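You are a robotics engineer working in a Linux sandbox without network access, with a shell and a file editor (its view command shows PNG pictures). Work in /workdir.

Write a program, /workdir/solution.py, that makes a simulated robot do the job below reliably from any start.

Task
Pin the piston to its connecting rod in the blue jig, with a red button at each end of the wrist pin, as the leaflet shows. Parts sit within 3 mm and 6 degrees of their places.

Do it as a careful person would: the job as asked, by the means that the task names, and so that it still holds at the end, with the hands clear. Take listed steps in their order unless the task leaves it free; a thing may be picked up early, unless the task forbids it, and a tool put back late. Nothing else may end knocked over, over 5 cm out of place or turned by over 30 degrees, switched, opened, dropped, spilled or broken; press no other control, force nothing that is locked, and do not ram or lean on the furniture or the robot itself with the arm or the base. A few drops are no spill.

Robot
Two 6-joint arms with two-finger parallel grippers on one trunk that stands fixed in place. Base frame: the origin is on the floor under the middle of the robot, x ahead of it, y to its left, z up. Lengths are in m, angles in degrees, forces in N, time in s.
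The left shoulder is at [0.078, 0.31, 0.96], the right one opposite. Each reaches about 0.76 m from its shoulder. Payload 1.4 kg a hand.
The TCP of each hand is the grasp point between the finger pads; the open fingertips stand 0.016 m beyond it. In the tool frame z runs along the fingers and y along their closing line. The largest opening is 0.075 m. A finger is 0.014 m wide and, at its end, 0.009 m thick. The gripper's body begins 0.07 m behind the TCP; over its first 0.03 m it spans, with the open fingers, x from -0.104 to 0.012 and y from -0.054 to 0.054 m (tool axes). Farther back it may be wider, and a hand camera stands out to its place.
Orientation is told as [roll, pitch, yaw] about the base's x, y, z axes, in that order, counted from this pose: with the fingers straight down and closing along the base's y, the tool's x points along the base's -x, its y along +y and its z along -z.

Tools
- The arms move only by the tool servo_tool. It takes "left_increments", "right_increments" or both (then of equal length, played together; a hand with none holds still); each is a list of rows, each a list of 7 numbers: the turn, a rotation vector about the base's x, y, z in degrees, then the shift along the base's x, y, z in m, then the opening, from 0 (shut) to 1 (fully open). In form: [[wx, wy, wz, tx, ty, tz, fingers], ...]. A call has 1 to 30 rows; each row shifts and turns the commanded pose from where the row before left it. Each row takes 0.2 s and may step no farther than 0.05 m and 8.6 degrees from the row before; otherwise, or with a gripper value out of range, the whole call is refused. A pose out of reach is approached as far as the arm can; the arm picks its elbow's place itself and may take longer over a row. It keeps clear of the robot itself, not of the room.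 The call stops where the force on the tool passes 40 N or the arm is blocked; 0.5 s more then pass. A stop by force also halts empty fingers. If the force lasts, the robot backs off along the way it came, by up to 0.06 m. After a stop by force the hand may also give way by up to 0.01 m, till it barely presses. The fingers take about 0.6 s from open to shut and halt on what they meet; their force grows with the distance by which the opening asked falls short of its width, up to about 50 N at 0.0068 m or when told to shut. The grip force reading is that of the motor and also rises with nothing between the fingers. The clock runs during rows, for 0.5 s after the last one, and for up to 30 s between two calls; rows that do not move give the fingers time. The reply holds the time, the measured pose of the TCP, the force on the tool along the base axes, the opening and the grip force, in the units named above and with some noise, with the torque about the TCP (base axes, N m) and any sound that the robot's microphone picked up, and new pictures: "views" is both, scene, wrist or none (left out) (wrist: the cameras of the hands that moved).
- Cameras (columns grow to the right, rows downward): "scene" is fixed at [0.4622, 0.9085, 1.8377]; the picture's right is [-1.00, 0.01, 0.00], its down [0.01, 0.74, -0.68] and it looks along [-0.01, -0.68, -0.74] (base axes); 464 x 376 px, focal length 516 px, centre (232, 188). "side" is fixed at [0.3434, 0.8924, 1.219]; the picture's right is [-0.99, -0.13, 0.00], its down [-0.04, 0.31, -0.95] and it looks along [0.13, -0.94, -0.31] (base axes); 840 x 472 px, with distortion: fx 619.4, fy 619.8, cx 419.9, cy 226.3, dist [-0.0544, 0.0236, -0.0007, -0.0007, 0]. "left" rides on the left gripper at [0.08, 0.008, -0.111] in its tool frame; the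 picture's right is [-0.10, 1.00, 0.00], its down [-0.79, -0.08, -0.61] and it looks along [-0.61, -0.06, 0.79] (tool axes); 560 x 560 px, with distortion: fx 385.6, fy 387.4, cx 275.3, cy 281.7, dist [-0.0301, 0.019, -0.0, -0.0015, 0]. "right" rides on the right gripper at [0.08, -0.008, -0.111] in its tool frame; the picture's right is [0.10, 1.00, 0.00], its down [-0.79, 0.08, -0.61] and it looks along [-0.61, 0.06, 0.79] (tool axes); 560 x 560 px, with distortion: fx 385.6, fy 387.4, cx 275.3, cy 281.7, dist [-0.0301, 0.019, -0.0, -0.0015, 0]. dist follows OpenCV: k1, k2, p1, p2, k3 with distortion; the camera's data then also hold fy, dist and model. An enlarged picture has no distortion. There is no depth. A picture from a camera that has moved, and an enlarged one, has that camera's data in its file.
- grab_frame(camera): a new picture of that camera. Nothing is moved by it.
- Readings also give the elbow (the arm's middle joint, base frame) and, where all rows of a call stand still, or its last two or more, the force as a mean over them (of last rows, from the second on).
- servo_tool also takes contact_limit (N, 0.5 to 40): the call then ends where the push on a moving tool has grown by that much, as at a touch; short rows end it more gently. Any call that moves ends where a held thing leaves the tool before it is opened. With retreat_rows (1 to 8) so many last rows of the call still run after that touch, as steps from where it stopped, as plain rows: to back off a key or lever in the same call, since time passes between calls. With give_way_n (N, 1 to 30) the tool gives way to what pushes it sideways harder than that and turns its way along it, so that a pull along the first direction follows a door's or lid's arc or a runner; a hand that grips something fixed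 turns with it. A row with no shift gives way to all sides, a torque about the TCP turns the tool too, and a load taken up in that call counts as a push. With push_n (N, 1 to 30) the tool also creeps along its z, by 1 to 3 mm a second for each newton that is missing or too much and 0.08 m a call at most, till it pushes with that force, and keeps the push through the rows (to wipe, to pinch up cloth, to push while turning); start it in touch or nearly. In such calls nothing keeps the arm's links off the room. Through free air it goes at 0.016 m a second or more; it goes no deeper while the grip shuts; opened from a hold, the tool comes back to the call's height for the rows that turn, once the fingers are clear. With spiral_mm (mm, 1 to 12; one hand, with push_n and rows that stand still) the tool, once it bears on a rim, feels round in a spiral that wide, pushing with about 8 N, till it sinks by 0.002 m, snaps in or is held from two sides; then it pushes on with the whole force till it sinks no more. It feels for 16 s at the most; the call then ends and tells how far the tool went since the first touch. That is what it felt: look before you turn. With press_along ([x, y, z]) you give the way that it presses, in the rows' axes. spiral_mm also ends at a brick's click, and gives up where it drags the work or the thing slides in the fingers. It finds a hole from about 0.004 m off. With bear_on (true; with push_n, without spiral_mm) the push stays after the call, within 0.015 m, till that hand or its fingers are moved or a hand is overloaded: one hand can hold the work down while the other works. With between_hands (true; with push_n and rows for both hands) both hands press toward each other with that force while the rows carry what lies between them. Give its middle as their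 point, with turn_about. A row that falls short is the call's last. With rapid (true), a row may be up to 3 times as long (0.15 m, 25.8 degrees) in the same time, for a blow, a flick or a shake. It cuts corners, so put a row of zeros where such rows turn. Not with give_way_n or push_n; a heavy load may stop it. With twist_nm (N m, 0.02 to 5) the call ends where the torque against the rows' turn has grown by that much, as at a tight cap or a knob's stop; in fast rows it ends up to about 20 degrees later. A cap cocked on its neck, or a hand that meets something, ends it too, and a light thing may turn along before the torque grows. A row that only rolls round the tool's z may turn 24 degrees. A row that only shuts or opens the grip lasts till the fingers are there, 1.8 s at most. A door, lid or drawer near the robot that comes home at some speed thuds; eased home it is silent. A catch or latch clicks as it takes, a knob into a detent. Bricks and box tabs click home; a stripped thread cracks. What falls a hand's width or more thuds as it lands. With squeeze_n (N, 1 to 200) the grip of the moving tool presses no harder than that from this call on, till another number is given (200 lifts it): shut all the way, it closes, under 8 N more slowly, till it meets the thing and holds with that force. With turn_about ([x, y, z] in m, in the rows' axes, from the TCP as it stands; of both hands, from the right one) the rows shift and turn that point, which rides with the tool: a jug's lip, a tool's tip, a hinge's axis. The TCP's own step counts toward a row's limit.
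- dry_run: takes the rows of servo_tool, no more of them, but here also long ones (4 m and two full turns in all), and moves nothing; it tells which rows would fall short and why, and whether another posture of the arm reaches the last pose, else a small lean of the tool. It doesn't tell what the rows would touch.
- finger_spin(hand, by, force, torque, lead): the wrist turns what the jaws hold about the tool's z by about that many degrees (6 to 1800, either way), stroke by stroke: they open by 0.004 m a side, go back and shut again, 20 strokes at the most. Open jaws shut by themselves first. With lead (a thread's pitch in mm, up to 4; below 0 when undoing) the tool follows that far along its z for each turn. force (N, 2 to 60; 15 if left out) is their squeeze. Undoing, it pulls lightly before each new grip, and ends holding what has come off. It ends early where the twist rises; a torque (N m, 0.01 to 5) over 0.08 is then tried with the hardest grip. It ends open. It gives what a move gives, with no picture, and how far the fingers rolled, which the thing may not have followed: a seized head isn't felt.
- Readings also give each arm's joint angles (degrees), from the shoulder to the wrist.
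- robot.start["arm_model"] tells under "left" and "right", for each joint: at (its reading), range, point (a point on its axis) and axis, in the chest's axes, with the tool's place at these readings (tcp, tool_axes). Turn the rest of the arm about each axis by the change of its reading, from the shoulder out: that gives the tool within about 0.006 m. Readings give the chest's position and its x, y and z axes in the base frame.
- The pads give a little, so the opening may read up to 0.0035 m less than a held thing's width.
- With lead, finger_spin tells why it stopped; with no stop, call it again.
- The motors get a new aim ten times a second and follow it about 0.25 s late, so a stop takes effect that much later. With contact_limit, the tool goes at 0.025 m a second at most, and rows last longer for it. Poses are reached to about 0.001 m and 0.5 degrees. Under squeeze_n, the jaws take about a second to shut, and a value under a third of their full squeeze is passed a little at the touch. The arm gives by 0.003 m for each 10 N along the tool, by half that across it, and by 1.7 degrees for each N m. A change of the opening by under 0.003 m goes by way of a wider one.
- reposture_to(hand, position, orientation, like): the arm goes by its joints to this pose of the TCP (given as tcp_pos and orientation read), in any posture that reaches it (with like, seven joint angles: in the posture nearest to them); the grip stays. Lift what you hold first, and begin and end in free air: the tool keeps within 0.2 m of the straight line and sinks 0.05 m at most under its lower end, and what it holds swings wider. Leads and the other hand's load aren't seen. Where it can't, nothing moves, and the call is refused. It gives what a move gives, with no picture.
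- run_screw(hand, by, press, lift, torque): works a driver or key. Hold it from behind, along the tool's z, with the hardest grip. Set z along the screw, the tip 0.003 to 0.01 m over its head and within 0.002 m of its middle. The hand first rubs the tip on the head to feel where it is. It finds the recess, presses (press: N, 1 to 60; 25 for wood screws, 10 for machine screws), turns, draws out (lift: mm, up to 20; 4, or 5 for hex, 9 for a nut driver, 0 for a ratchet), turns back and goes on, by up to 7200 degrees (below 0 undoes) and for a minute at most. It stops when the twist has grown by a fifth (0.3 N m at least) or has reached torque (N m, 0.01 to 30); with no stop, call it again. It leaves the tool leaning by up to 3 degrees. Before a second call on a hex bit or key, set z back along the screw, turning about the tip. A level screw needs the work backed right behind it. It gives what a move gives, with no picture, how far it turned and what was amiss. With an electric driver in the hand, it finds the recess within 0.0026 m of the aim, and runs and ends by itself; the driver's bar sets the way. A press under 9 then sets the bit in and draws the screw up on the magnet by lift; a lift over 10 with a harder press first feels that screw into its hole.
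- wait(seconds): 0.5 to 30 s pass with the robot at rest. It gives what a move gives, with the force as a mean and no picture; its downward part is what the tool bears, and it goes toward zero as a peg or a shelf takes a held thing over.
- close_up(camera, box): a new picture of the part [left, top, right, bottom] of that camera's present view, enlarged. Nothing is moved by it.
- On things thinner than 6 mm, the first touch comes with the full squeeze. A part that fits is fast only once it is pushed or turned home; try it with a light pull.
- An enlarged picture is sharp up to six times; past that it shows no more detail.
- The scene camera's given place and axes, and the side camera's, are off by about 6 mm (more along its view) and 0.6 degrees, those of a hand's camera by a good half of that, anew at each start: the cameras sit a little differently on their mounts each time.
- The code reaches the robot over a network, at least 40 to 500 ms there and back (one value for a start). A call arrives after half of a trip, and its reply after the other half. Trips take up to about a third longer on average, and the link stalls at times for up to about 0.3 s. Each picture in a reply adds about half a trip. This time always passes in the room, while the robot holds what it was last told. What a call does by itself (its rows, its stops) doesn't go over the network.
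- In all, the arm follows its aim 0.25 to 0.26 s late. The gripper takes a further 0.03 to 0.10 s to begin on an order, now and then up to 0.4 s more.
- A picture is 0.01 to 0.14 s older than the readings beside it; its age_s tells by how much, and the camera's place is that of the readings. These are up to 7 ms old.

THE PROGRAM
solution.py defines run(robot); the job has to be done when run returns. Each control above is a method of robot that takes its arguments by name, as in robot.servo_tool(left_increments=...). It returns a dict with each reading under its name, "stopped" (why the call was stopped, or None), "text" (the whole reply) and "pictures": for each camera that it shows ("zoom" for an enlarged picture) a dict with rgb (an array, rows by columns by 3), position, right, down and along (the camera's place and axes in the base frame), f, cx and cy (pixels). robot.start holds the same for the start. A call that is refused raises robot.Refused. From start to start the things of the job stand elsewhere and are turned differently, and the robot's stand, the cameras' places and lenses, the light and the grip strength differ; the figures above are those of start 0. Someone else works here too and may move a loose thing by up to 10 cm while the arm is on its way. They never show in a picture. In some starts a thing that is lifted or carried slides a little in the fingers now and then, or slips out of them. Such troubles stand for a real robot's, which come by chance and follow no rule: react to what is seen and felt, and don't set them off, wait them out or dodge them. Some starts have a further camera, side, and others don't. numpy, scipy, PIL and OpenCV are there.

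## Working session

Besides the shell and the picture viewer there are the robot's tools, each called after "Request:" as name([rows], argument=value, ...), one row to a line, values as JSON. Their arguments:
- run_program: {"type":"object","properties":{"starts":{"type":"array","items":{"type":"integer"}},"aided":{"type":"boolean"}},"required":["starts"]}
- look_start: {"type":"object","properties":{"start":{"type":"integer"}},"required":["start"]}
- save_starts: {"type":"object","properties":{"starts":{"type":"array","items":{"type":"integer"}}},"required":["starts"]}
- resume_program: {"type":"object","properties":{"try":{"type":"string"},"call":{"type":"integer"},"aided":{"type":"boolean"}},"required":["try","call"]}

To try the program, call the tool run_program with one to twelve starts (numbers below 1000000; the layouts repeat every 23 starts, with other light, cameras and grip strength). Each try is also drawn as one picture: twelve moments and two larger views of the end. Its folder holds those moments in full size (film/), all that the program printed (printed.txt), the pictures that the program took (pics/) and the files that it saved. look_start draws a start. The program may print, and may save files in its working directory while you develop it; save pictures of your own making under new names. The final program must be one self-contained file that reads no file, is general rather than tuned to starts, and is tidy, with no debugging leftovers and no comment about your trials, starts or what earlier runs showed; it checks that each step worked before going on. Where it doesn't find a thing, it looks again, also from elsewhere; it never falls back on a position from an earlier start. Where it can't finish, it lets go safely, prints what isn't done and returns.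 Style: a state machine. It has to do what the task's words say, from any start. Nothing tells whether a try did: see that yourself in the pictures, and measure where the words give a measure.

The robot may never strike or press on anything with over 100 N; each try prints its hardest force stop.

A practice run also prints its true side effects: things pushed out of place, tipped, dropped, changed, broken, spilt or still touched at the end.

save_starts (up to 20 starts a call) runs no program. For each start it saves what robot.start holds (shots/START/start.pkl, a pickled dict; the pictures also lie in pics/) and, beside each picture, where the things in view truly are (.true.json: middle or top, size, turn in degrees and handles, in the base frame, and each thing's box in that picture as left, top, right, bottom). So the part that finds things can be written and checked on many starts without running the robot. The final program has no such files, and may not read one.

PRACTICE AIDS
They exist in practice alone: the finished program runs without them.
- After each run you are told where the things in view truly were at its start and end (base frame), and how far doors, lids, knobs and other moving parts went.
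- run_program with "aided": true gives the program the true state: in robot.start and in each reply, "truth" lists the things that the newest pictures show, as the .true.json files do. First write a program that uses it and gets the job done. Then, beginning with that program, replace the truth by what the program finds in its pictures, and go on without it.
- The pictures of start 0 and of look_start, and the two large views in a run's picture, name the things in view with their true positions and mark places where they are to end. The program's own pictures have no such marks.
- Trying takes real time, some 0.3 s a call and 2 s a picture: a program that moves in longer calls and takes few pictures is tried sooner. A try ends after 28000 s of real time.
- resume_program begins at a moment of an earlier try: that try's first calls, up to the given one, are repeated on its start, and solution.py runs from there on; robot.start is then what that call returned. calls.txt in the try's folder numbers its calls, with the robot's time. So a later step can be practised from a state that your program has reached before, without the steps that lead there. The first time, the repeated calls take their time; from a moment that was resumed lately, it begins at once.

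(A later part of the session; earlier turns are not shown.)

```bash
cd /workdir; sed -n 415,480p src/70_job.py; cat src/50_world.py
```

```text
    def recover(self):
        """Get the hand into free air and see where the work can go on."""
        arm, part = self.arm, self.part
        if arm.held:
            arm.set_fingers(0)
            if self.stuck_pin or arm.width < 4 and self.inserted(0.06 if self.step is STEPS[-1] else 0.003):
                self.let_go()
                return self.choose if self.stuck_pin else self.check
            if arm.width < 4:
                self.lost_over_bore = part.kind is PIN and self.inserted(0.1)
                arm.held, arm.bearing, self.left_at = None, False, arm.hand.T
                self.world.forget(part)
        if arm.held:
            arm.bearing, self.fumbles = True, self.fumbles + 1
            if self.inserted():
                arm.nudge(self.aim(self.step.mouth + 0.012), 0 * Z)
            self.back_off(arm, 0.02)
            return self.carry if self.fumbles < 3 else self.put_back
        if self.world.ground and self.planner.clearance(arm.balls(arm.q)[:-4]) < 0.025:
            self.back_off(arm, 0.035)
        if part in self.world.things and part.missing:
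            self.world.forget(part)
        if self.lost_over_bore and self.searches > 1:
            return self.presume
        return self.choose if part in self.world.things and self.setbacks[len(self.fitted)] % 3 else self.survey

    def put_back(self):
        """Return the part to where it was taken from, by touch."""
        arm, part = self.arm, self.part
        droop = max(TABLE - apply(self.taken_at @ part.value, part.shape.corners)[:, 2].min(), 0)
        self.go_to(arm, moved(self.taken_at, (HOVER + droop) * Z))
        arm.bearing = False
        arm.nudge(moved(self.taken_at, 0.01 * Z), -3 * Z)
        self.let_go()
        self.shunned.append((arm, self.taken_at))
        self.world.forget(part)
        return self.survey if max(self.setbacks) < PATIENCE else self.finish

    def give_up(self):
        if self.arm.held and (self.arm.width < 4 or self.inserted()):
            self.let_go()
        return self.put_back if self.arm.held else self.finish

    def finish(self):
        """Take both hands clear of the work."""
        for arm in sorted(self.world.arms, key=lambda arm: arm is not self.arm):
            self.take_stance(arm, REST)
        return self.report

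    def report(self):
        left = [step.text for step in STEPS[len(self.fitted):]]
        print('Not done: ' + '; '.join(left) + '.' if left else 'The piston is pinned to its rod, with a button at each end.')


def run(robot):
    job = Job(robot)
    job.run(job.survey)


# ---------------------------------------------------------------- the workplace

TABLE = 0.73
REGION = np.array([(0.2, -0.55), (0.8, 0.6)])  # the part of the table that the arms can touch
REACH = 0.69
PLINTH = (0.16, 0.93)  # front and top of the plate on which the arms stand
CELL = 0.01
SURVEYS = [[(0.36, 0.18, 1.02, -25, -28), (0.47, 0.28, 0.975, -80, -21), (0.34, 0.07, 0.99, 35, -22), (0.26, 0.11, 1.0, -20, 0),
            (0.28, 0.26, 1.02, 0, -12)],
           [(0.40, 0.10, 1.00, -15, -20), (0.42, 0.33, 1.00, -60, -15), (0.38, 0.14, 0.99, 55, -15), (0.27, 0.08, 0.98, -10, -5),
            (0.27, 0.36, 1.0, -10, 0)]]
REST = (0.24, 0.33, 1.01, 0, -12)  # these are the left hand's; the right hand's are their mirror images


def stance(arm, x, y, z, course, lean):
    g = 1 if arm.side == 'left' else -1
    return tool((x, g * y, z), g * course, lean)


def level(T, z=TABLE):
    return pose([*T[:2, 3], z], turn(Z, heading(T[:3, 0])))


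class Thing(Node):
    def __init__(self, kind, T):
        super().__init__(T, kind.shape)
        self.kind, self.fitted, self.missing, self.grip = kind, False, False, None
        self.shown = self.quality = 0.0

    @property
    def doubtful(self):
        """Whether the last views show enough of its place, and too little of it there."""
        return self.shown > 0.25 and self.quality < (0.66 if self.kind.lookalikes and not self.fitted else 0.6 if self.parent else 0.42)


class Ground:
    """Where the table is bare, and how far each place is from things that are not known by name."""

    def __init__(self, views, things):
        self.size = np.rint((REGION[1] - REGION[0]) / CELL).astype(int) + 1
        cells = lattice(*REGION, CELL, TABLE)
        seen = np.array([view.sees(cells, things) for view in views])
        self.bare = (seen & self.wood(views, cells)).any(0).reshape(self.size)
        self.bare = ndimage.binary_opening(self.bare, np.ones((2, 2)))
        covered = self.footprints(things)
        self.bare |= covered
        on_table = self.footprint(cells[ndimage.binary_opening(self.bare, iterations=2).ravel()])
        unknown = ~self.bare & ~ndimage.binary_dilation(covered)
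        solid = ndimage.binary_opening(seen.any(0).reshape(self.size) & unknown & np.maximum.accumulate(on_table, 0), np.ones((2, 2)))
        self.open = on_table.any(1, keepdims=True) & np.maximum.accumulate(self.bare[::-1], 0)[::-1]
        self.clutter = ndimage.binary_dilation(ndimage.binary_opening(solid, np.ones((3, 3))))
        self.covered = seen.any(0).reshape(self.size) & ~self.bare
        depth, layers = ndimage.distance_transform_edt(solid), []
        fringe = ndimage.binary_dilation(self.clutter & solid, np.ones((3, 3)), 9, unknown)  # low clutter may go on where it is hidden
        for k in range(32):
            points = cells[solid.ravel()] + k * CELL * Z
            solid[solid] = ~(np.array([view.sees(points) for view in views]) & self.wood(views, points)).any(0)
            layers.append(solid & (k < 10 + 1.5 * depth) | fringe & (k < 4))
        self.wall = REGION[0, 1] + CELL * ((self.bare.sum(0) > 5).argmax() - 0.5)
        self.room = (ndimage.distance_transform_edt(~np.stack(layers, 2)) - 0.5) * CELL

    @staticmethod
    def wood(views, points):
        return np.array([view.sample(view.colour('wood'), view.project(points)) > 0.5 for view in views])

    def index(self, points):
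        return np.moveaxis((points - [*REGION[0], TABLE]) / CELL, -1, 0)

    def footprint(self, points):
        mask = np.zeros(self.size, np.uint8)
        return cv2.fillConvexPoly(mask, cv2.convexHull(np.rint(self.index(points)[1::-1].T).astype(np.int32)), 1) > 0

    def footprints(self, things):
        return np.any([self.footprint(apply(t.T, t.shape.corners)) for t in things], 0)

    def read(self, grid, points):
        return ndimage.map_coordinates(grid.astype(float), self.index(points)[:grid.ndim], order=1, mode='nearest')

    def distance(self, points):
        """How far the points are from clutter, from the wall at the table's right end and from the plinth."""
        return np.min([self.read(self.room, points), points[:, 1] - self.wall, (points[:, ::2] - PLINTH).max(1)], 0)


class World:
    """The arms and the things on the table, kept up to date with the hands' cameras."""

    def __init__(self, robot):
        self.robot, self.belief = robot, Belief()
        self.arms = [Arm(robot, self.belief, side) for side in ('left', 'right')]
        self.things, self.ground, self.last_seen = [], None, {}

    def other(self, arm):
        return self.arms[arm is self.arms[0]]

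    def all(self, kind):
        return [thing for thing in self.things if thing.kind is kind]

    @property
    def jig(self):
        return self.all(JIG)[0]

    def add(self, kind, T):
        thing = Thing(kind, T)
        self.things.append(thing)
        self.set_down(thing, T)
        return thing

    def set_down(self, thing, T, doubt=spread([8, 8, 3], 5)):
        thing.parent, thing.value = None, level(T) if thing.kind.levels else T
        self.belief.reset(thing, spread([30, 30, 0.2], [0.05, 0.05, 10]) if thing.kind.levels else doubt)

    def take(self, arm, thing, seen, grip):
        """The fingers have shut on a thing that was seen at a pose, and have drawn it straight between them."""
        T, closing, middle = inv(arm.hand.T) @ seen, grip.T[:3, 1], grip.T[:3, 3]
        R = swing(T[:3, :3] @ closing, Y) @ T[:3, :3]
        thing.parent, thing.grip, thing.value = arm.hand, grip, pose(apply(T, middle) * [1, 0, 1] - R @ middle, R)
        self.belief.reset(thing, hinged(spread([2, 0.6, 2], [1.5, 4, 1.5]), thing.value[:3, 3]))
        arm.held, arm.bearing = thing, True

    def doubt(self, part):
        """Allow for a part having slid in the fingers or been nudged."""
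        for thing in self.things:
            if thing.parent is not None:
                self.belief.loosen(thing, hinged(spread([1, 0.15, 1], [0.4, 2, 0.4]), thing.value[:3, 3]))
            elif thing is part:
                self.belief.loosen(thing, spread([1.5, 1.5, 0.3], 1.5))
                if thing.kind is PIN:
                    self.settle(thing)
            elif thing.fitted:
                self.belief.loosen(thing, spread([0.3, 0.3, 0.1], 0.3))

    def settle(self, pin):
        """A pin stands upright, or lies on the table, more surely than its mirroring sides can show."""
        axis, R = pin.T[:3, 2], pin.T[:3, :3]
        if abs(axis[2]) > 0.98:
            pin.value = pose(pin.p, swing(axis, np.sign(axis[2]) * Z) @ R)
            self.belief.loosen(pin, spread(0.01, 0.3), keep=(1, 1, 1, 0, 0, 0))
        elif abs(axis[2]) < 0.15 and pin.p[2] < TABLE + 0.012:
            pin.value = pose([*pin.p[:2], TABLE + 0.0105], swing(axis, unit(axis * [1, 1, 0])) @ R)
            self.belief.loosen(pin, spread(0.3, 0.3), keep=(1, 1, 0, 0, 0, 1))

    def forget(self, thing):
        self.last_seen[thing.kind] = apply(thing.T, thing.shape.middle)
        self.things.remove(thing)
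        self.belief.drop(thing)

    def picture(self, arm, focus=None, radius=0.085):
        """A view from the arm's camera, enlarged about a point if one is given."""
        other = self.other(arm)
        screens = [arm.hand, other.hand, Node(pose(), Balls(other.balls(other.q)[-23:] + [0, 0, 0, 0.004]))]
        if focus is None:
            picture = self.robot.grab_frame(camera=arm.side)['pictures'][arm.side]
            arm.read_picture(picture)
            return View(picture, arm.camera, screens, arm.tint)
        lens = self.robot.start['pictures'][arm.side]
        q, size = apply(inv(arm.camera.T), focus), np.array(lens['rgb'].shape[1::-1])
        half = np.clip(lens['f'] * radius / q[2], size.min() / 10, size.min() / 2)
        centre = np.clip([lens['cx'], lens['cy']] + lens['f'] * q[:2] / q[2], half, size - half)
        box = np.rint([*(centre - half), *(centre + half)]).astype(int).tolist()
        picture = self.robot.close_up(camera=arm.side, box=box)['pictures']['zoom']
        arm.read_picture(picture)
        return View(picture, arm.camera, screens, arm.tint, (focus, 1.25 * radius))

    def cells(self, kind, others, low=REGION[0], high=REGION[1]):
        """The places between low and high where a thing of this kind could lie."""
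        table = lattice(np.maximum(low, REGION[0]), np.minimum(high, REGION[1]), kind.pitch, TABLE)
        cells = [table]
        for stand in others if not kind.levels else ():
            near = table[np.linalg.norm(table - apply(stand.T, stand.shape.middle), axis=1) < stand.shape.radius]
            cells += [near[stand.distance(near + (z - 1) * MM * Z) < 0] + z * MM * Z for z in stand.kind.levels]
        cells = np.vstack(cells)
        for thing in others:
            core = cells + kind.heights.mean() * Z
            near = np.flatnonzero(np.linalg.norm(core - apply(thing.T, thing.shape.middle), axis=1) < thing.shape.radius)
            cells = np.delete(cells, near[thing.distance(core[near]) < (-0.007 if thing.kind.levels else 0.004)], 0)
        around = cells[:, None] + ring(circle(min(kind.shape.radius, 0.06) + 0.012, 10), 0)
        ground = self.ground
        allowed = ground.open & ~ground.clutter if kind in (PIN, BUTTON) else ndimage.binary_dilation(ground.open, np.ones((1, 11)))
        within_reach = cdist(cells[:, :2], [arm.chain.points[0, :2] for arm in self.arms]).min(1) < REACH
        return cells[within_reach & (ground.read(ground.covered, around).mean(1) < 0.6) & (ground.read(allowed, cells) > 0.5)]

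    def search(self, views, kind):
        """The best match for a thing that lies anywhere, or leans on something near where it was last seen."""
        matches = [find(views, kind, self.cells(kind, self.things), self.things)]
        if matches[0][0] < 0.66 and kind in self.last_seen:
            centre, pitch, top = self.last_seen[kind][:2], max(kind.pitch, 0.005), 0.13 if kind is BUTTON else 0.11
            spots = np.vstack([lattice(centre - 0.16, centre + 0.16, pitch, TABLE + z) for z in np.arange(0.009, top, pitch)])
            apart = np.min([thing.distance(spots) for thing in self.things], 0)
            spots = spots[(apart > 0.004) & (apart < kind.shape.radius) & (self.ground.distance(spots) > 0)]
            matches.append(find(views, kind, spots, self.things, search=tumbled))
        return max(matches, key=lambda found: found[0])

    # ------------------------------------------------------------ the survey

    def snapshot(self, arm):
        """A view that stays valid when the arm has moved on."""
        view = self.picture(arm)
        hand = Node(arm.hand.value, arm.hand.shape, arm.joints.under(arm.base))
        self.belief.reset(hand, SLACK)
        view.camera, view.screens = arm.camera.under(hand), [hand] + [screen.frozen() for screen in view.screens[1:]]
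        if arm.tint is None:
            arm.tint = view.tint
            self.belief.fit([view], [hand])
        return view

    def sight_jig(self, views):
        """Find the jig in single views, as the cameras' places are only roughly known at first."""
        belief, cells = self.belief, lattice(*REGION, JIG.pitch, TABLE)
        sights = [(quality, inv(view.camera.T) @ T, view) for view in views
                  for quality, T in [find([view], JIG, cells, doubt=spread([10, 10, 15], 3), count=2)] if quality]
        sights.sort(key=lambda sight: -sight[0])
        if not sights or sights[0][0] < 0.45:
            raise Setback('the jig was not seen')
        jig = self.add(JIG, sights[0][2].camera.T @ sights[0][1])
        prior = belief.save()
        for quality, T, view in sights:
            before, tries = belief.save(), []
            for aligned in (False, True):
                if aligned:
                    belief.align(jig, view.camera, T)
                tries.append((agreement(belief.fit([view], [jig], prior=before if aligned else None), 0.05), belief.save()))
                belief.restore(before)
                if tries[0][0] > max(quality, 0.6):
                    break
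            belief.restore(max(tries + [(0.6, before)], key=lambda t: t[0])[1])
        belief.fit(views, [jig], prior=prior)
        return prior

    def take_stock(self, views):
        """Find the things that are missing from the list in the views of a survey."""
        belief = self.belief
        if self.things:
            prior = belief.save()
            for view in views:
                self.correct([view])
            belief.P = prior[1]
            for thing in self.correct(views, prior):
                if not thing.fitted and thing.kind is not JIG:
                    self.forget(thing)
            prior = None
        else:
            prior = self.sight_jig(views)
        for kinds in ((STRIP, ROD, PISTON, CRADLE), (BUTTON, BUTTON, PIN)):
            self.ground = Ground(views, self.things)
            for kind in kinds:
                if len(self.all(kind)) < kinds.count(kind):
                    quality, T = self.search(views, kind)
                    if quality > 0.54:
                        self.add(kind, T)
            belief.fit(views, self.things, self.things, prior=prior and belief.extended(prior))
            prior = None
        self.ground = Ground(views, self.things)
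        for view in views:
            belief.drop(view.screens[0])

    # ------------------------------------------------------------ keeping track

    def correct(self, views, prior=None):
        """Fit all things to the views; returns those that are plainly not where they were thought to be."""
        belief, bodies, astray = self.belief, list(self.things), []
        before, hands = belief.save(), [arm.hand for arm in self.arms if arm.held]
        while True:
            if prior or len(views) == 1:
                outlines = belief.fit(views, bodies, self.things, prior=prior)
            else:
                for view in sorted(views, key=lambda view: any(view.camera.parent is thing.parent for thing in self.things)):
                    belief.fit([view], bodies + hands, self.things, reaches=(9, 4))
                outlines = belief.fit(views, bodies + hands, self.things, reaches=(5, 3), prior=before)
            for body in bodies:
                own = [o for o in outlines if o.body is body]
                body.shown, body.quality = sum(o.share for o in own), agreement(own)
                if body.parent:
                    body.quality = min([body.quality] + [o.agreement() + 0.05 for o in own if o.share > 0.3])
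                body.missing &= body.quality < 0.6
            worst = min((b for b in bodies if b.doubtful), key=lambda b: b.quality - bool(b.parent), default=None)
            if worst is None:
                return astray
            belief.restore(before)
            bodies.remove(worst)
            astray.append(worst)

    def refit(self, thing, views):
        """Try the ways in which a thing may have shifted on the spot or in the fingers; tells whether one fits."""
        belief, before, T, tries = self.belief, self.belief.save(), thing.value, []
        doubt, slips = spread(4, 7), [pose()]
        if thing.parent:
            down, doubt = -thing.parent.T[2, :3] * [1, 0, 1], hinged(spread([4, 0.5, 4], [2, 7, 2]), T[:3, 3])
            slips = [pose(slide * down, turn(Y, sag)) for sag in (0, 12, -12, 25, -25, 40, -40) for slide in (0, 0.009, 0.018)]
        guesses = [(T, 0 * doubt, 0.07)] + [(slip @ T, doubt, 0) for slip in slips]
        guesses += [(T @ other, doubt, 0) for other in thing.kind.lookalikes if not thing.fitted]
        for thing.value, doubt, head_start in guesses:
            belief.loosen(thing, doubt)
            quality = agreement(belief.fit(views, [thing], self.things), 0.05) + head_start
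            tries.append((quality * (thing.kind is PIN or hue(views, thing, thing.kind, ()) > 0.4), belief.save()))
            belief.restore(before)
            if tries[-1][0] > 0.72:
                break
        quality, state = max(tries, key=lambda t: t[0])
        belief.restore(state if quality > 0.53 else before)
        return quality > 0.53

    def retrace(self, thing, views):
        """Look for a thing that has moved, first close by and then farther off."""
        if self.refit(thing, views):
            return True
        if thing.parent or thing.fitted:
            return False
        others = [t for t in self.things if t is not thing]
        quality, T = find(views, thing.kind, self.cells(thing.kind, others, thing.p[:2] - 0.13, thing.p[:2] + 0.13), others)
        if quality < 0.52:
            return False
        self.set_down(thing, T)
        self.belief.fit(views, [thing], self.things)
        return True

    def likeliest(self, thing, poses, views):
        """Put a thing at that one of some poses which the views bear out best."""
        def support(T):
            thing.value = T
            outlines = [o for o in (Outline(view, thing, self.things) for view in views) if len(o) >= 8]
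            for o in outlines:
                o.search(3 * o.grain)
            return sum(o.share * (o.agreement() - 0.5) for o in outlines)

        self.set_down(thing, max(poses, key=support), spread([0.5, 0.5, 1.5], 1))

    def look(self, *views):
        """Bring the state up to date; returns the things that were not found."""
        before, astray = self.belief.save(), self.correct(views)
        if any(thing.parent or thing.kind is JIG for thing in astray):
            self.belief.restore(before)
            for arm in self.arms:
                self.belief.loosen(arm.hand, 9 * SLACK)
            for thing in self.things:
                self.belief.loosen(thing, spread([1.5, 1.5, 0.3], 0.3))
            astray = self.correct(views)
        for thing in astray:
            thing.missing = thing.kind is not JIG and not self.retrace(thing, views)
        return [thing for thing in astray if thing.missing]
```

```bash
cd /workdir; cat src/45_arm.py; cat src/20_shapes.py; cat dev/m2.py dev/g9.py dev/k3.py; ls runs/052_start283
```

```text
# ---------------------------------------------------------------- an arm

PLAY = np.radians([0.18, 0.95, 0.49, 0.5, 0.36, 0.28])  # how far the aim has to lead a joint to overcome its friction
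SHAKE = np.outer(np.linspace(2.3, 0.85, 12) * (-1) ** np.arange(12), PLAY * [1, 1, -1, -1, 1, 1])  # dies away in the middle of that play
LEVERS = np.array([0.55, 0.55, 0.55, 0.4, 0.35, 0.33])  # roughly how far the hand goes for each radian
STIFFNESS = np.array([80, 80, 80, 10, 10, 10.0])  # N m per radian
SLACK = spread(1.3, 0.2)
FULL_OPENING = 75.0
DOWN = np.diag([-1.0, 1, -1])  # the tool's axes with the fingers straight down


def tool(p, course, lean):
    """A hand's pose: fingers down, then leaned (below 0: pointing ahead) and turned to a course."""
    return pose(p, turn(Z, course) @ turn(Y, lean) @ DOWN)


def camera_pose(picture):
    return pose(picture['position'], square_up(np.c_[picture['right'], picture['down'], picture['along']]))


def string(a, b, radius, count):
    return np.c_[np.linspace(a, b, count), np.full(count, radius)]


@functools.lru_cache(maxsize=32)
def hand_balls(width):
    """Points and balls on the gripper, its camera and the wrist, in the tool frame."""
    h, balls = width / 2, []
    for z in (16, 11, 5.7, -1, -9, -18, -27, -36, -46, -54, -61):
        back, inner, outer = (np.interp(z, (-61, -46, 5.7, 16), row) for row in ((-98, -94, -33, -9), (2, 2, 0.5, 0), (26, 26, 9, 9)))
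        balls += [(x, g * (h + y), z, 0) for g in (1, -1) for y in (inner, outer) for x in np.linspace(back, 6.5, 3 + int(-back / 16))]
    balls += [(x, y, -62, 7) for x in np.linspace(-92, 4, 7) for y in np.linspace(-h - 16, h + 16, 5)]
    balls += [(x, y, -85, 16) for x in np.linspace(-90, -2, 5) for y in (-40, 0, 40)]
    return np.vstack([balls, string((20, 0, -118), (70, 0, -118), 7, 5), string((88, -8, -118), (88, 8, -118), 16, 2),
                      string((-44, 0, -120), (-44, 0, -185), 34, 3)]) * MM


class Arm:
    """One arm: where its hand truly is, and how to move it despite its soft, sticky joints."""

    def __init__(self, robot, belief, side):
        self.robot, self.belief, self.side, self.chain = robot, belief, side, Chain(robot.start, side)
        self.base = Node(pose())
        self.joints = Joints(self.chain, self.base)
        self.hand = Node(pose(), None, self.joints)
        self.camera = Node(pose(), None, self.hand)
        belief.reset(self.base, spread(2.5, 0.2))
        belief.reset(self.joints, np.diag(np.radians([0.7, 1.2, 1.8, 2, 1.8, 2]) ** 2))
        belief.reset(self.hand, SLACK)
        belief.reset(self.camera, spread(3, 0.45))
        self.held, self.bearing, self.tint, self.mount, self.samples = None, False, None, pose(), 0
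        self.read(robot.start)
        self.read_picture(robot.start['pictures'][side])
        self.camera.value = self.mount
        self.aim, self.bias, self.opening = self.q, np.zeros(6), FULL_OPENING

    @property
    def q(self):
        return self.joints.q

    @property
    def touching(self):
        return abs(self.force[2] + (self.held.kind.weight if self.bearing else 0)) > 2.8 or np.linalg.norm(self.force[:2]) > 12

    def read(self, reply):
        self.width, self.force = reply[self.side + '_width'] / MM, np.array(reply[self.side + '_contact_force'])
        self.leaning = any(self.side in line and 'leant' in line for line in reply.get('text', '').splitlines())
        self.hand.shape = hand_shape(round(2 * self.width) / 2)
        self.fresh, self.free = True, False
        R = Rotation.from_euler('xyz', reply[self.side + '_orientation'], degrees=True).as_matrix()
        self.arrive(self.chain.inverse(pose(reply[self.side + '_tcp_pos'], R @ DOWN))[0])

    def read_picture(self, picture):
        """The camera's place in a picture tells the joints' positions with less noise than the readings do."""
        camera = camera_pose(picture)
        if self.fresh:
            self.fresh, self.samples = False, self.samples + 1
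            self.mount = moved(self.mount, gap(self.mount, inv(self.chain.forward(self.q)[0]) @ camera) / self.samples)
        q = self.chain.inverse(camera @ inv(self.mount))[0]
        self.learn(self.q - q)
        self.arrive(q)

    def learn(self, miss):
        """Let the aim lead the joints by more where they have stayed short of it in free air."""
        if self.free:
            excess = self.bias + 0.8 * miss
            self.bias = np.clip(excess, -0.008, 0.008)
            self.aim = self.aim - (excess - self.bias)

    def arrive(self, q):
        """The farther the joints have gone, the less is known of how the arm and its load hang."""
        keep, self.joints.q = np.exp(-abs(q - self.q).sum() / 0.5), q
        self.hand.value = moved(pose(), keep * gap(pose(), self.hand.value))
        load = 1 + self.held.kind.weight / 2 if self.held else 1
        self.belief.loosen(self.hand, (1 - keep ** 2) * load * SLACK + spread(0.15, 0.025), keep)
        self.belief.loosen(self.joints, (1 - keep ** 2) * np.radians(0.06) ** 2 * np.eye(6))
        self.belief.loosen(self.camera, spread(0.03, 0.005))
        if self.held:
            self.belief.loosen(self.held, (1 - keep ** 2) * hinged(spread([2, 0.1, 2], [0.4, 2, 0.4]), self.held.value[:3, 3]))

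    def solve(self, T):
        """The joint readings that put the hand at T, and their margin (degrees)."""
        return self.chain.inverse(inv(self.base.T) @ T @ inv(self.hand.value), self.joints.value)

    def pose_at(self, q):
        return self.base.T @ self.chain.forward(q + self.joints.value)[0] @ self.hand.value

    def link_balls(self, q):
        shoulder, elbow, wrist, hand = apply(self.base.T, self.chain.forward(q + self.joints.value)[1])[1:5]
        return np.vstack([string(hand, wrist, 0.042, 3), string(wrist, elbow, 0.045, 6), string(elbow, shoulder, 0.05, 5)[:-1]])

    def balls(self, q, width=None):
        balls = hand_balls(round(self.width if width is None else width))
        return np.vstack([np.c_[apply(self.pose_at(q), balls[:, :3]), balls[:, 3]], self.link_balls(q)])

    def give(self, q, force, point):
        """How far the aim has to lead the joints to exert a force at a point of the tool frame."""
        T, points, axes = self.chain.forward(q + self.joints.value)
        return np.cross(axes, apply(T, point) - points) @ force / STIFFNESS

    def sag(self, q, lead):
        """How far the hand hangs from an aim that leads the joints by so much."""
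        return np.linalg.norm(self.pose_at(q + lead)[:3, 3] - self.pose_at(q)[:3, 3])

    def lead(self, q):
        """The lead at which the joints would rest at q without friction."""
        if not self.bearing:
            return self.bias
        return self.bias + self.give(q, self.held.kind.weight * Z, apply(self.held.value, self.held.kind.balance))

    def ease(self, q):
        """The part of a heavy load's lead that is left to the joints' friction at rest, as a long lead is taken for a blocked arm."""
        lead = self.lead(q) - self.bias
        return 0.7 * ramp(self.sag(q, lead), 0.04, 0.05) * np.clip(lead / 3, -PLAY, PLAY)

    def drive(self, aims, opening=None):
        self.opening = self.opening if opening is None else opening
        aims = np.clip(aims, *(self.chain.limits + np.radians([1, -1])).T)
        poses, rows = [self.chain.forward(q)[0] for q in (self.aim, *aims)], []
        for step in map(gap, poses, poses[1:]):
            parts = 1 + int(max(np.linalg.norm(step[:3]) / 0.048, np.linalg.norm(step[3:]) / 0.145))
            rows += [[*np.degrees(step[3:] / parts).tolist(), *(step[:3] / parts).tolist(), float(self.opening / FULL_OPENING)]] * parts
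        for last in range(len(rows) % 30 or 30, len(rows) + 1, 30):
            reply = self.robot.servo_tool(**{self.side + '_increments': rows[max(last - 30, 0):last]}, give_way_n=30)
            self.read(reply)
            if reply['stopped'] or 'out of reach' in reply['text']:
                self.read(self.robot.wait(seconds=1))
                self.aim = self.q + (self.bias if reply['stopped'] and self.touching else self.lead(self.q))
                raise Setback(f"the {self.side} arm was stopped: {reply['stopped'] or 'out of reach'}")
        self.aim = aims[-1]

    def follow(self, stations, pace=30.0, opening=None, force=None, point=(0, 0, 0)):
        """Go smoothly through joint positions at up to pace mm a row, and shake off the joints' friction at the end.

        With a force the hand is expected to touch something, and presses on it at a point of the tool frame."""
        stations = np.array([self.q, *stations])
        marks = np.r_[0, np.cumsum(np.linalg.norm(np.diff(stations, axis=0) * LEVERS, axis=1) + 1e-9)]
        part = np.linspace(0, 1, 3 + int(1.5 * marks[-1] / (pace * MM)))
        path = np.stack([np.interp(marks[-1] * part ** 2 * (3 - 2 * part), marks, joint) for joint in stations.T], 1)
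        push = 0 if force is None else self.give(path[-1], np.asarray(force, float), point)
        way, aims = np.zeros(6), []
        for last, q in zip(path, path[1:]):
            way = np.clip(way + (q - last) / np.radians(0.3), -1, 1)
            aims.append(q + self.lead(q) + way * PLAY)
        rest = path[-1] + self.lead(path[-1]) + push
        self.drive([*aims, *(rest + SHAKE), rest, rest - self.ease(path[-1])], opening)
        miss = path[-1] - self.q
        if self.leaning or force is None and self.touching and np.linalg.norm(miss * LEVERS) > 0.025:
            self.drive(aims[len(aims) // 2:][::-1])
            raise Setback(f'the {self.side} arm has met something')
        self.free = force is None and not self.touching
        self.learn(miss)

    def nudge(self, T, force=None, point=(0, 0, 0)):
        """A short, exact move of the hand to T."""
        q, margin = self.solve(T)
        if margin < 0:
            raise Setback(f'the {self.side} arm cannot reach its aim')
        self.follow([q], 8, force=force, point=point)

    def press(self, force, point=(0, 0, 0)):
        """Exert a force from where the hand stands."""
        self.follow([self.q], force=force, point=point)

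    def set_fingers(self, width):
        """Work the fingers while the arm stays as it is."""
        self.drive([self.q + self.lead(self.q) - self.ease(self.q) + 0.03 * (-1) ** k * PLAY for k in range(8)], width)


# ---------------------------------------------------------------- the things (mm)

def piston_shape():
    """Origin on the pin's bore; x from crown to skirt, z along the bore."""
    s = Shape().lathe([(50.2, -38.2), (51, -37.4), (51, -18.6)], axis=0, n=72)
    for x in (-33.6, -32.2, -29.1, -27.7, -24.9, -21.0):
        s.line(ring(circle(51, 72), x, 0), ring(circle(1, 72), 0, 0), every=4)
    boss = [(-18.6, -19.1), (13.3, -19.1), (19.2, -13.2), (19.2, 13.2), (13.3, 19.1), (-18.6, 19.1)]
    for g in (1, -1):
        s.prism(boss, g * 13.1, g * 49.8)
        s.line(ring(circle(12.2), g * 49.8), g * Z).line(ring(circle(12.2), g * 13.1), -g * Z)
        outer, inner = (g * circle(r, 17, span=(-39.8, 39.8)) for r in (51, 46.4))
        s.prism(np.vstack([outer, inner[::-1]]), -18.6, 20.9, axis=0, solid=False)
        for k in range(0, 16, 4):
            s.prism([*outer[k:k + 5:2], 1.003 * inner[k + 4], 1.003 * inner[k]], -18.6, 20.9, axis=0, edges=False)
        arc = g * circle(51, 13, span=(-28, 28))
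        patch = np.vstack([ring(arc, -14.1, 0), ring(arc[::-1], 17, 0)])
        s.line(patch, unit(patch * [0, 1, 1]))
        for h in (1, -1):
            s.box(-18.6, 12.8, h * 19.1, h * 40, g * 26.4, g * 30.9)
    return s.done()


def rod_shape():
    """Origin in the middle of the small end; x towards the big end, z along the bores."""
    s = Shape().lathe([(15.9, -12), (17.2, -10.7), (17.2, 10.7), (15.9, 12)])
    side = np.vstack([circle(37, 12, span=(0, 55)), [(21, 44), (-21, 44)], circle(37, 12, span=(125, 180))])
    s.prism(np.vstack([side[:-1], -side[:-1]]) + [145.4, 0], -12, 12, solid=False)
    s.lathe([(37, -12), (37, 12)], centre=(145.4, 0), n=24, edges=False).box(124.4, 166.4, -44, 44, -12, 12, edges=False)
    flank = np.array([(12, 9), (100.3, 12.8), (118, 24.9)])
    s.prism(np.vstack([flank, flank[::-1] * [1, -1]]), -7.3, 7.3, solid=False)
    for part in (flank[:2], flank[1:]):
        s.prism(np.vstack([part, part[::-1] * [1, -1]]), -7.3, 7.3, edges=False)
    for g in (1, -1):
        for outline in (circle(12.2), circle(13.6), circle(28.1, 64, (145.4, 0))):
            s.line(ring(outline, g * 12), g * Z)
        s.line(ring([(26, -5.3), (98, -8.6), (98, 8.6), (26, 5.3)], g * 7.3), g * Z)
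        s.lathe([(6, 166.4), (6, 174)], centre=(g * 36, 0), axis=0, n=6, edges=False)
    return s.done()


def plug_shape(radius, half, chamfer, hole):
    s = Shape().lathe([(radius - chamfer, -half), (radius, chamfer - half), (radius, half - chamfer), (radius - chamfer, half)])
    return s.line(ring(circle(hole), half), Z).line(ring(circle(hole), -half), -Z).done()


def add_seat(s, top):
    """The pads and V-blocks on which the piston lies."""
    s.box(-19.3, 23.6, -20.7, 20.7, top, top + 2.8).box(-38, -19.8, -14.9, 14.9, top, top + 1.5)
    for g in (1, -1):
        s.prism([(g * 21.2, top), (g * 53.4, top), (g * 53.4, top + 30.1), (g * 50.6, top + 30.1)], -37.6, -20.1, axis=0)
    return s


def jig_shape():
    """Origin under the peg; x towards the platform for the big end."""
    s = add_seat(Shape().box(-59.3, 233.4, -61.3, 61.3, 0, 12.2, 1.5), 12.2)
    s.box(-49.5, -38.7, -29.5, 29.5, 12.2, 34.5, 1.5).box(117.6, 226.5, -51.4, 51.4, 12.2, 51.4, 1)
    for g in (1, -1):
        s.box(117.6, 226.5, g * 47.6, g * 51.3, 51.4, 57)
    s.lathe([(1.95, 15), (1.95, 23.1), (1.15, 23.9)], n=16)
    return s.line(ring(rectangle(127, 217.3, 21.5, 39.8), -51.4, 1), -Y).done()


def cradle_shape():
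    return add_seat(Shape().box(-49.2, 34.4, -57.2, 57.2, 0, 7.6, 1.5), 7.6).done()


def strip_shape():
    s = Shape().box(-68.6, 68.6, -20.9, 20.9, 0, 7.6, 1.5).lathe([(6.5, 7.6), (6.5, 21), (4.2, 22.7)], n=24)
    for x in (-47.8, 47.8):
        s.lathe([(1.9, 7.6), (1.9, 15), (1, 16)], centre=(x, 0), n=12)
    return s.done()


FINGER = np.array([(15, -4.7, 7.1, -0.25, 2.65), (-11.4, -28.8, 7.2, 0.8, 7.3), (-28, -42.2, 7.3, 1.5, 14.2),
                   (-45, -72, 8, 2, 26), (-61, -94, 8, 2, 26)])  # z, from x, to x, inner and outer face


@functools.lru_cache(maxsize=32)
def hand_shape(width):
    """The gripper in its tool frame; only the outline of the fingers' ends is matched."""
    s, h = Shape(skin=-1.5), width / 2
    for g in (1, -1):
        rings = [ring(rectangle(x0, x1, g * (h + inner), g * (h + outer)), z) for z, x0, x1, inner, outer in FINGER]
        s.loft(rings[:3], solid=False)
        for k in range(len(rings) - 1):
            s.loft(rings[k:k + 2], edges=False)
    s.edge_list = [E[E[:, :2, 2].max(1) > FINGER[2, 0] * MM + 1e-6] for E in s.edge_list]
    s.box(-98, 10, -h - 22, h + 22, -70, -55, edges=False).box(-104, 12, -54, 54, -100, -70, edges=False).done()
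    s.crease[:] = False
    return s
exec(open('/workdir/dev/off.py').read())
import time
np.set_printoptions(precision=1,suppress=True,linewidth=200)
def tell(T):
    z=T[:3,2]; return '(%.2f %.2f lean %.0f to %.0f%s)'%(T[0,3],T[1,3],angle(z,-Z),heading(z),'' if T[2,0]<0 else ' back')
def rt(job,p):
    t=time.time()
    try: legs=job.route(p); print('  route %.1fs'%(time.time()-t),' | '.join(f'{a.side[0]} w{g.width:.0f} {tell(A@g.T)}->{tell(B@g.T)}' for a,g,A,B in legs))
    except Setback as e: print('  ',e)
for f in sys.argv[1:]:
    job,views=thaw('/workdir/runs/'+f); W=job.world; t=time.time()
    if views:
        W.take_stock(views); print(f,'%.0fs'%(time.time()-t),*[f'{b.kind.name} {b.p*1e3} up{angle(b.T[:3,2],Z):.0f} q{b.quality:.2f};' for b in W.things if b.kind is job.step.kind and not b.fitted])
    ps=[p for p in W.all(job.step.kind) if not p.fitted]
    if ps: W.doubt(ps[0]); print(f,ps[0].p*1e3); rt(job,ps[0])
exec(open('/workdir/dev/off.py').read())
def tell(T):
    z=T[:3,2]; return '%.0f%s'%(angle(z,-Z),'' if T[2,0]<0 else 'h')
for a in sys.argv[1:]:
    W,views,_=load_stage(a); W.ground=Ground(views,W.things); P=Planner(W); J=W.jig.T; B=sorted(W.all(BUTTON),key=lambda b:-abs(b.T[2,2]))
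    print('L%2d'%(int(a.lstrip('r'))%23),end=' ')
    for things,z,entry,dz in ((B[:1],24,21*Z,0),(W.all(PISTON),64.8,30*Z,0),(W.all(ROD),64.8,48*X,0),(W.all(PIN),64.5,52*Z,42),(B[1:],105,17*Z,13.5)):
        if not things: continue
        th=things[0]; e=J[:3,:3]@entry*MM
        try:
            legs=P.route(th,J@pose((z+dz)*MM*Z),e); ar,g,A,Bp=legs[-1]
            print(th.kind.name[:3],'|'.join(f'{a.side[0]}{g.width:.0f} {tell(A@g.T)}>{tell(Bp@g.T)}' for a,g,A,Bp in legs),'m%.0f'%ar.solve(moved(Bp@g.T,e))[1],end='; ')
        except Setback as x: print(th.kind.name,x,end='; ')
        th.value=J@pose(z*MM*Z)
    print(flush=True)
exec(open('/workdir/dev/off.py').read())
job,_=thaw('/workdir/runs/050_start258/cp_85.pkl'); W,P=job.world,job.planner; th=job.part
print(th.T, [(t.kind.name,(t.p*1e3).round()) for t in W.things])
grips=[g for g in GRIPS[PISTON] if encloses(PISTON,g)]
for a in W.arms:
  for g in grips:
    for k,tw in enumerate(PISTON.twins):
        T=th.T@tw@g.T
        if T[2,2]>-0.3: continue
        q,m=a.solve(T)
        if m>-15:
            qq,ms=a.solve(np.array([backed(T,d) for d in (HOVER,0.02,0.01)]+[T]))
            print(a.side,'w',g.width,'lean %.0f to %.0f'%(angle(T[:3,2],-Z),heading(T[:3,2])),'back' if T[2,0]>0 else '','m %.0f'%m,ms.round(),np.degrees(q).round(),'clear',[round(P.clearance(a.balls(j,g.opening),[th])*1e3) for j in qq],'cramp %.1f'%P.cramp(a,th,T,g.opening,[0*Z]))
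print(np.degrees(W.arms[0].chain.limits).round().T, len(P.parking(th)))
print([(a.side,g.width,g.cost) for a,g,A,B in job.route(th)])
calls.txt
cp_0.pkl
cp_102.pkl
cp_117.pkl
cp_123.pkl
cp_125.pkl
cp_135.pkl
cp_136.pkl
cp_153.pkl
cp_174.pkl
cp_207.pkl
cp_209.pkl
cp_222.pkl
cp_223.pkl
cp_235.pkl
cp_241.pkl
cp_253.pkl
cp_255.pkl
cp_269.pkl
cp_270.pkl
cp_285.pkl
cp_296.pkl
cp_297.pkl
cp_301.pkl
cp_302.pkl
cp_339.pkl
cp_373.pkl
cp_38.pkl
cp_407.pkl
cp_441.pkl
cp_47.pkl
cp_475.pkl
cp_48.pkl
cp_509.pkl
cp_543.pkl
cp_62.pkl
cp_74.pkl
cp_80.pkl
cp_82.pkl
cp_91.pkl
cp_92.pkl
film
film.png
lk_041.pkl
lk_043.pkl
lk_045.pkl
lk_048.pkl
lk_054.pkl
lk_056.pkl
lk_059.pkl
lk_062.pkl
lk_065.pkl
lk_068.pkl
lk_071.pkl
lk_074.pkl
lk_077.pkl
lk_082.pkl
lk_085.pkl
lk_087.pkl
lk_089.pkl
lk_092.pkl
lk_097.pkl
lk_099.pkl
lk_102.pkl
lk_105.pkl
lk_108.pkl
lk_111.pkl
lk_114.pkl
lk_117.pkl
lk_120.pkl
lk_125.pkl
lk_128.pkl
lk_130.pkl
lk_132.pkl
lk_136.pkl
lk_145.pkl
lk_147.pkl
lk_150.pkl
lk_153.pkl
lk_156.pkl
lk_159.pkl
lk_162.pkl
lk_165.pkl
lk_168.pkl
lk_171.pkl
lk_174.pkl
lk_177.pkl
lk_180.pkl
lk_183.pkl
lk_186.pkl
lk_189.pkl
lk_192.pkl
lk_195.pkl
lk_198.pkl
lk_201.pkl
lk_204.pkl
lk_209.pkl
lk_215.pkl
lk_217.pkl
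lk_219.pkl
lk_223.pkl
lk_230.pkl
lk_232.pkl
lk_235.pkl
lk_238.pkl
lk_241.pkl
lk_244.pkl
lk_247.pkl
lk_250.pkl
lk_255.pkl
lk_259.pkl
lk_262.pkl
lk_264.pkl
lk_266.pkl
lk_270.pkl
lk_277.pkl
lk_279.pkl
lk_285.pkl
lk_289.pkl
lk_292.pkl
lk_294.pkl
lk_297.pkl
log.txt
moves.txt
pics
printed.txt
solution.py
start.pkl
sv_038.pkl
sv_339.pkl
sv_373.pkl
sv_407.pkl
sv_441.pkl
sv_475.pkl
sv_509.pkl
sv_543.pkl
truth.json
v038_0s.jpg
v038_1s.jpg
v038_2s.jpg
v038_3s.jpg
v038_4s.jpg
v038_5s.jpg
v038_6s.jpg
v038_7s.jpg
v038_8s.jpg
v038_9s.jpg
v041_0.jpg
v043_0.jpg
v045_0.jpg
v048_0.jpg
v054_0.jpg
v054_1.jpg
v056_0.jpg
v056_1.jpg
v059_0.jpg
v059_1.jpg
v062_0.jpg
v062_1.jpg
v065_0.jpg
v065_1.jpg
v068_0.jpg
v068_1.jpg
v071_0.jpg
v071_1.jpg
v074_0.jpg
v074_1.jpg
v077_0.jpg
v077_1.jpg
v082_0.jpg
v082_1.jpg
v085_0.jpg
v087_0.jpg
v089_0.jpg
v092_0.jpg
v097_0.jpg
v097_1.jpg
v099_0.jpg
v099_1.jpg
v102_0.jpg
v102_1.jpg
v105_0.jpg
v105_1.jpg
v108_0.jpg
v108_1.jpg
v111_0.jpg
v111_1.jpg
v114_0.jpg
v114_1.jpg
v117_0.jpg
v117_1.jpg
v120_0.jpg
v120_1.jpg
v125_0.jpg
v125_1.jpg
v128_0.jpg
v130_0.jpg
v132_0.jpg
v136_0.jpg
v145_0.jpg
v145_1.jpg
v147_0.jpg
v147_1.jpg
v150_0.jpg
v150_1.jpg
v153_0.jpg
v153_1.jpg
v156_0.jpg
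v156_1.jpg
v159_0.jpg
v159_1.jpg
v162_0.jpg
v162_1.jpg
v165_0.jpg
v165_1.jpg
v168_0.jpg
v168_1.jpg
v171_0.jpg
v171_1.jpg
v174_0.jpg
v174_1.jpg
v177_0.jpg
v177_1.jpg
v180_0.jpg
v180_1.jpg
v183_0.jpg
v183_1.jpg
v186_0.jpg
v186_1.jpg
v189_0.jpg
v189_1.jpg
v192_0.jpg
v192_1.jpg
v195_0.jpg
v195_1.jpg
v198_0.jpg
v198_1.jpg
v201_0.jpg
v201_1.jpg
v204_0.jpg
v204_1.jpg
v209_0.jpg
v209_1.jpg
v215_0.jpg
v217_0.jpg
v219_0.jpg
v223_0.jpg
v230_0.jpg
v230_1.jpg
v232_0.jpg
v232_1.jpg
v235_0.jpg
v235_1.jpg
v238_0.jpg
v238_1.jpg
v241_0.jpg
v241_1.jpg
v244_0.jpg
v244_1.jpg
v247_0.jpg
v247_1.jpg
v250_0.jpg
v250_1.jpg
v255_0.jpg
v255_1.jpg
v259_0.jpg
v262_0.jpg
v264_0.jpg
v266_0.jpg
v270_0.jpg
v277_0.jpg
v279_0.jpg
v285_0.jpg
v289_0.jpg
v292_0.jpg
v294_0.jpg
v297_0.jpg
v339_0s.jpg
v339_1s.jpg
v339_2s.jpg
v339_3s.jpg
v339_4s.jpg
v339_5s.jpg
v339_6s.jpg
v339_7s.jpg
v339_8s.jpg
v339_9s.jpg
v373_0s.jpg
v373_1s.jpg
v373_2s.jpg
v373_3s.jpg
v373_4s.jpg
v373_5s.jpg
v373_6s.jpg
v373_7s.jpg
v373_8s.jpg
v373_9s.jpg
v407_0s.jpg
v407_1s.jpg
v407_2s.jpg
v407_3s.jpg
v407_4s.jpg
v407_5s.jpg
v407_6s.jpg
v407_7s.jpg
v407_8s.jpg
v407_9s.jpg
v441_0s.jpg
v441_1s.jpg
v441_2s.jpg
v441_3s.jpg
v441_4s.jpg
v441_5s.jpg
v441_6s.jpg
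v441_7s.jpg
v441_8s.jpg
v441_9s.jpg
v475_0s.jpg
v475_1s.jpg
v475_2s.jpg
v475_3s.jpg
v475_4s.jpg
v475_5s.jpg
v475_6s.jpg
v475_7s.jpg
v475_8s.jpg
v475_9s.jpg
v509_0s.jpg
v509_1s.jpg
v509_2s.jpg
v509_3s.jpg
v509_4s.jpg
v509_5s.jpg
v509_6s.jpg
v509_7s.jpg
v509_8s.jpg
v509_9s.jpg
v543_0s.jpg
v543_1s.jpg
v543_2s.jpg
v543_3s.jpg
v543_4s.jpg
v543_5s.jpg
v543_6s.jpg
v543_7s.jpg
v543_8s.jpg
v543_9s.jpg
```

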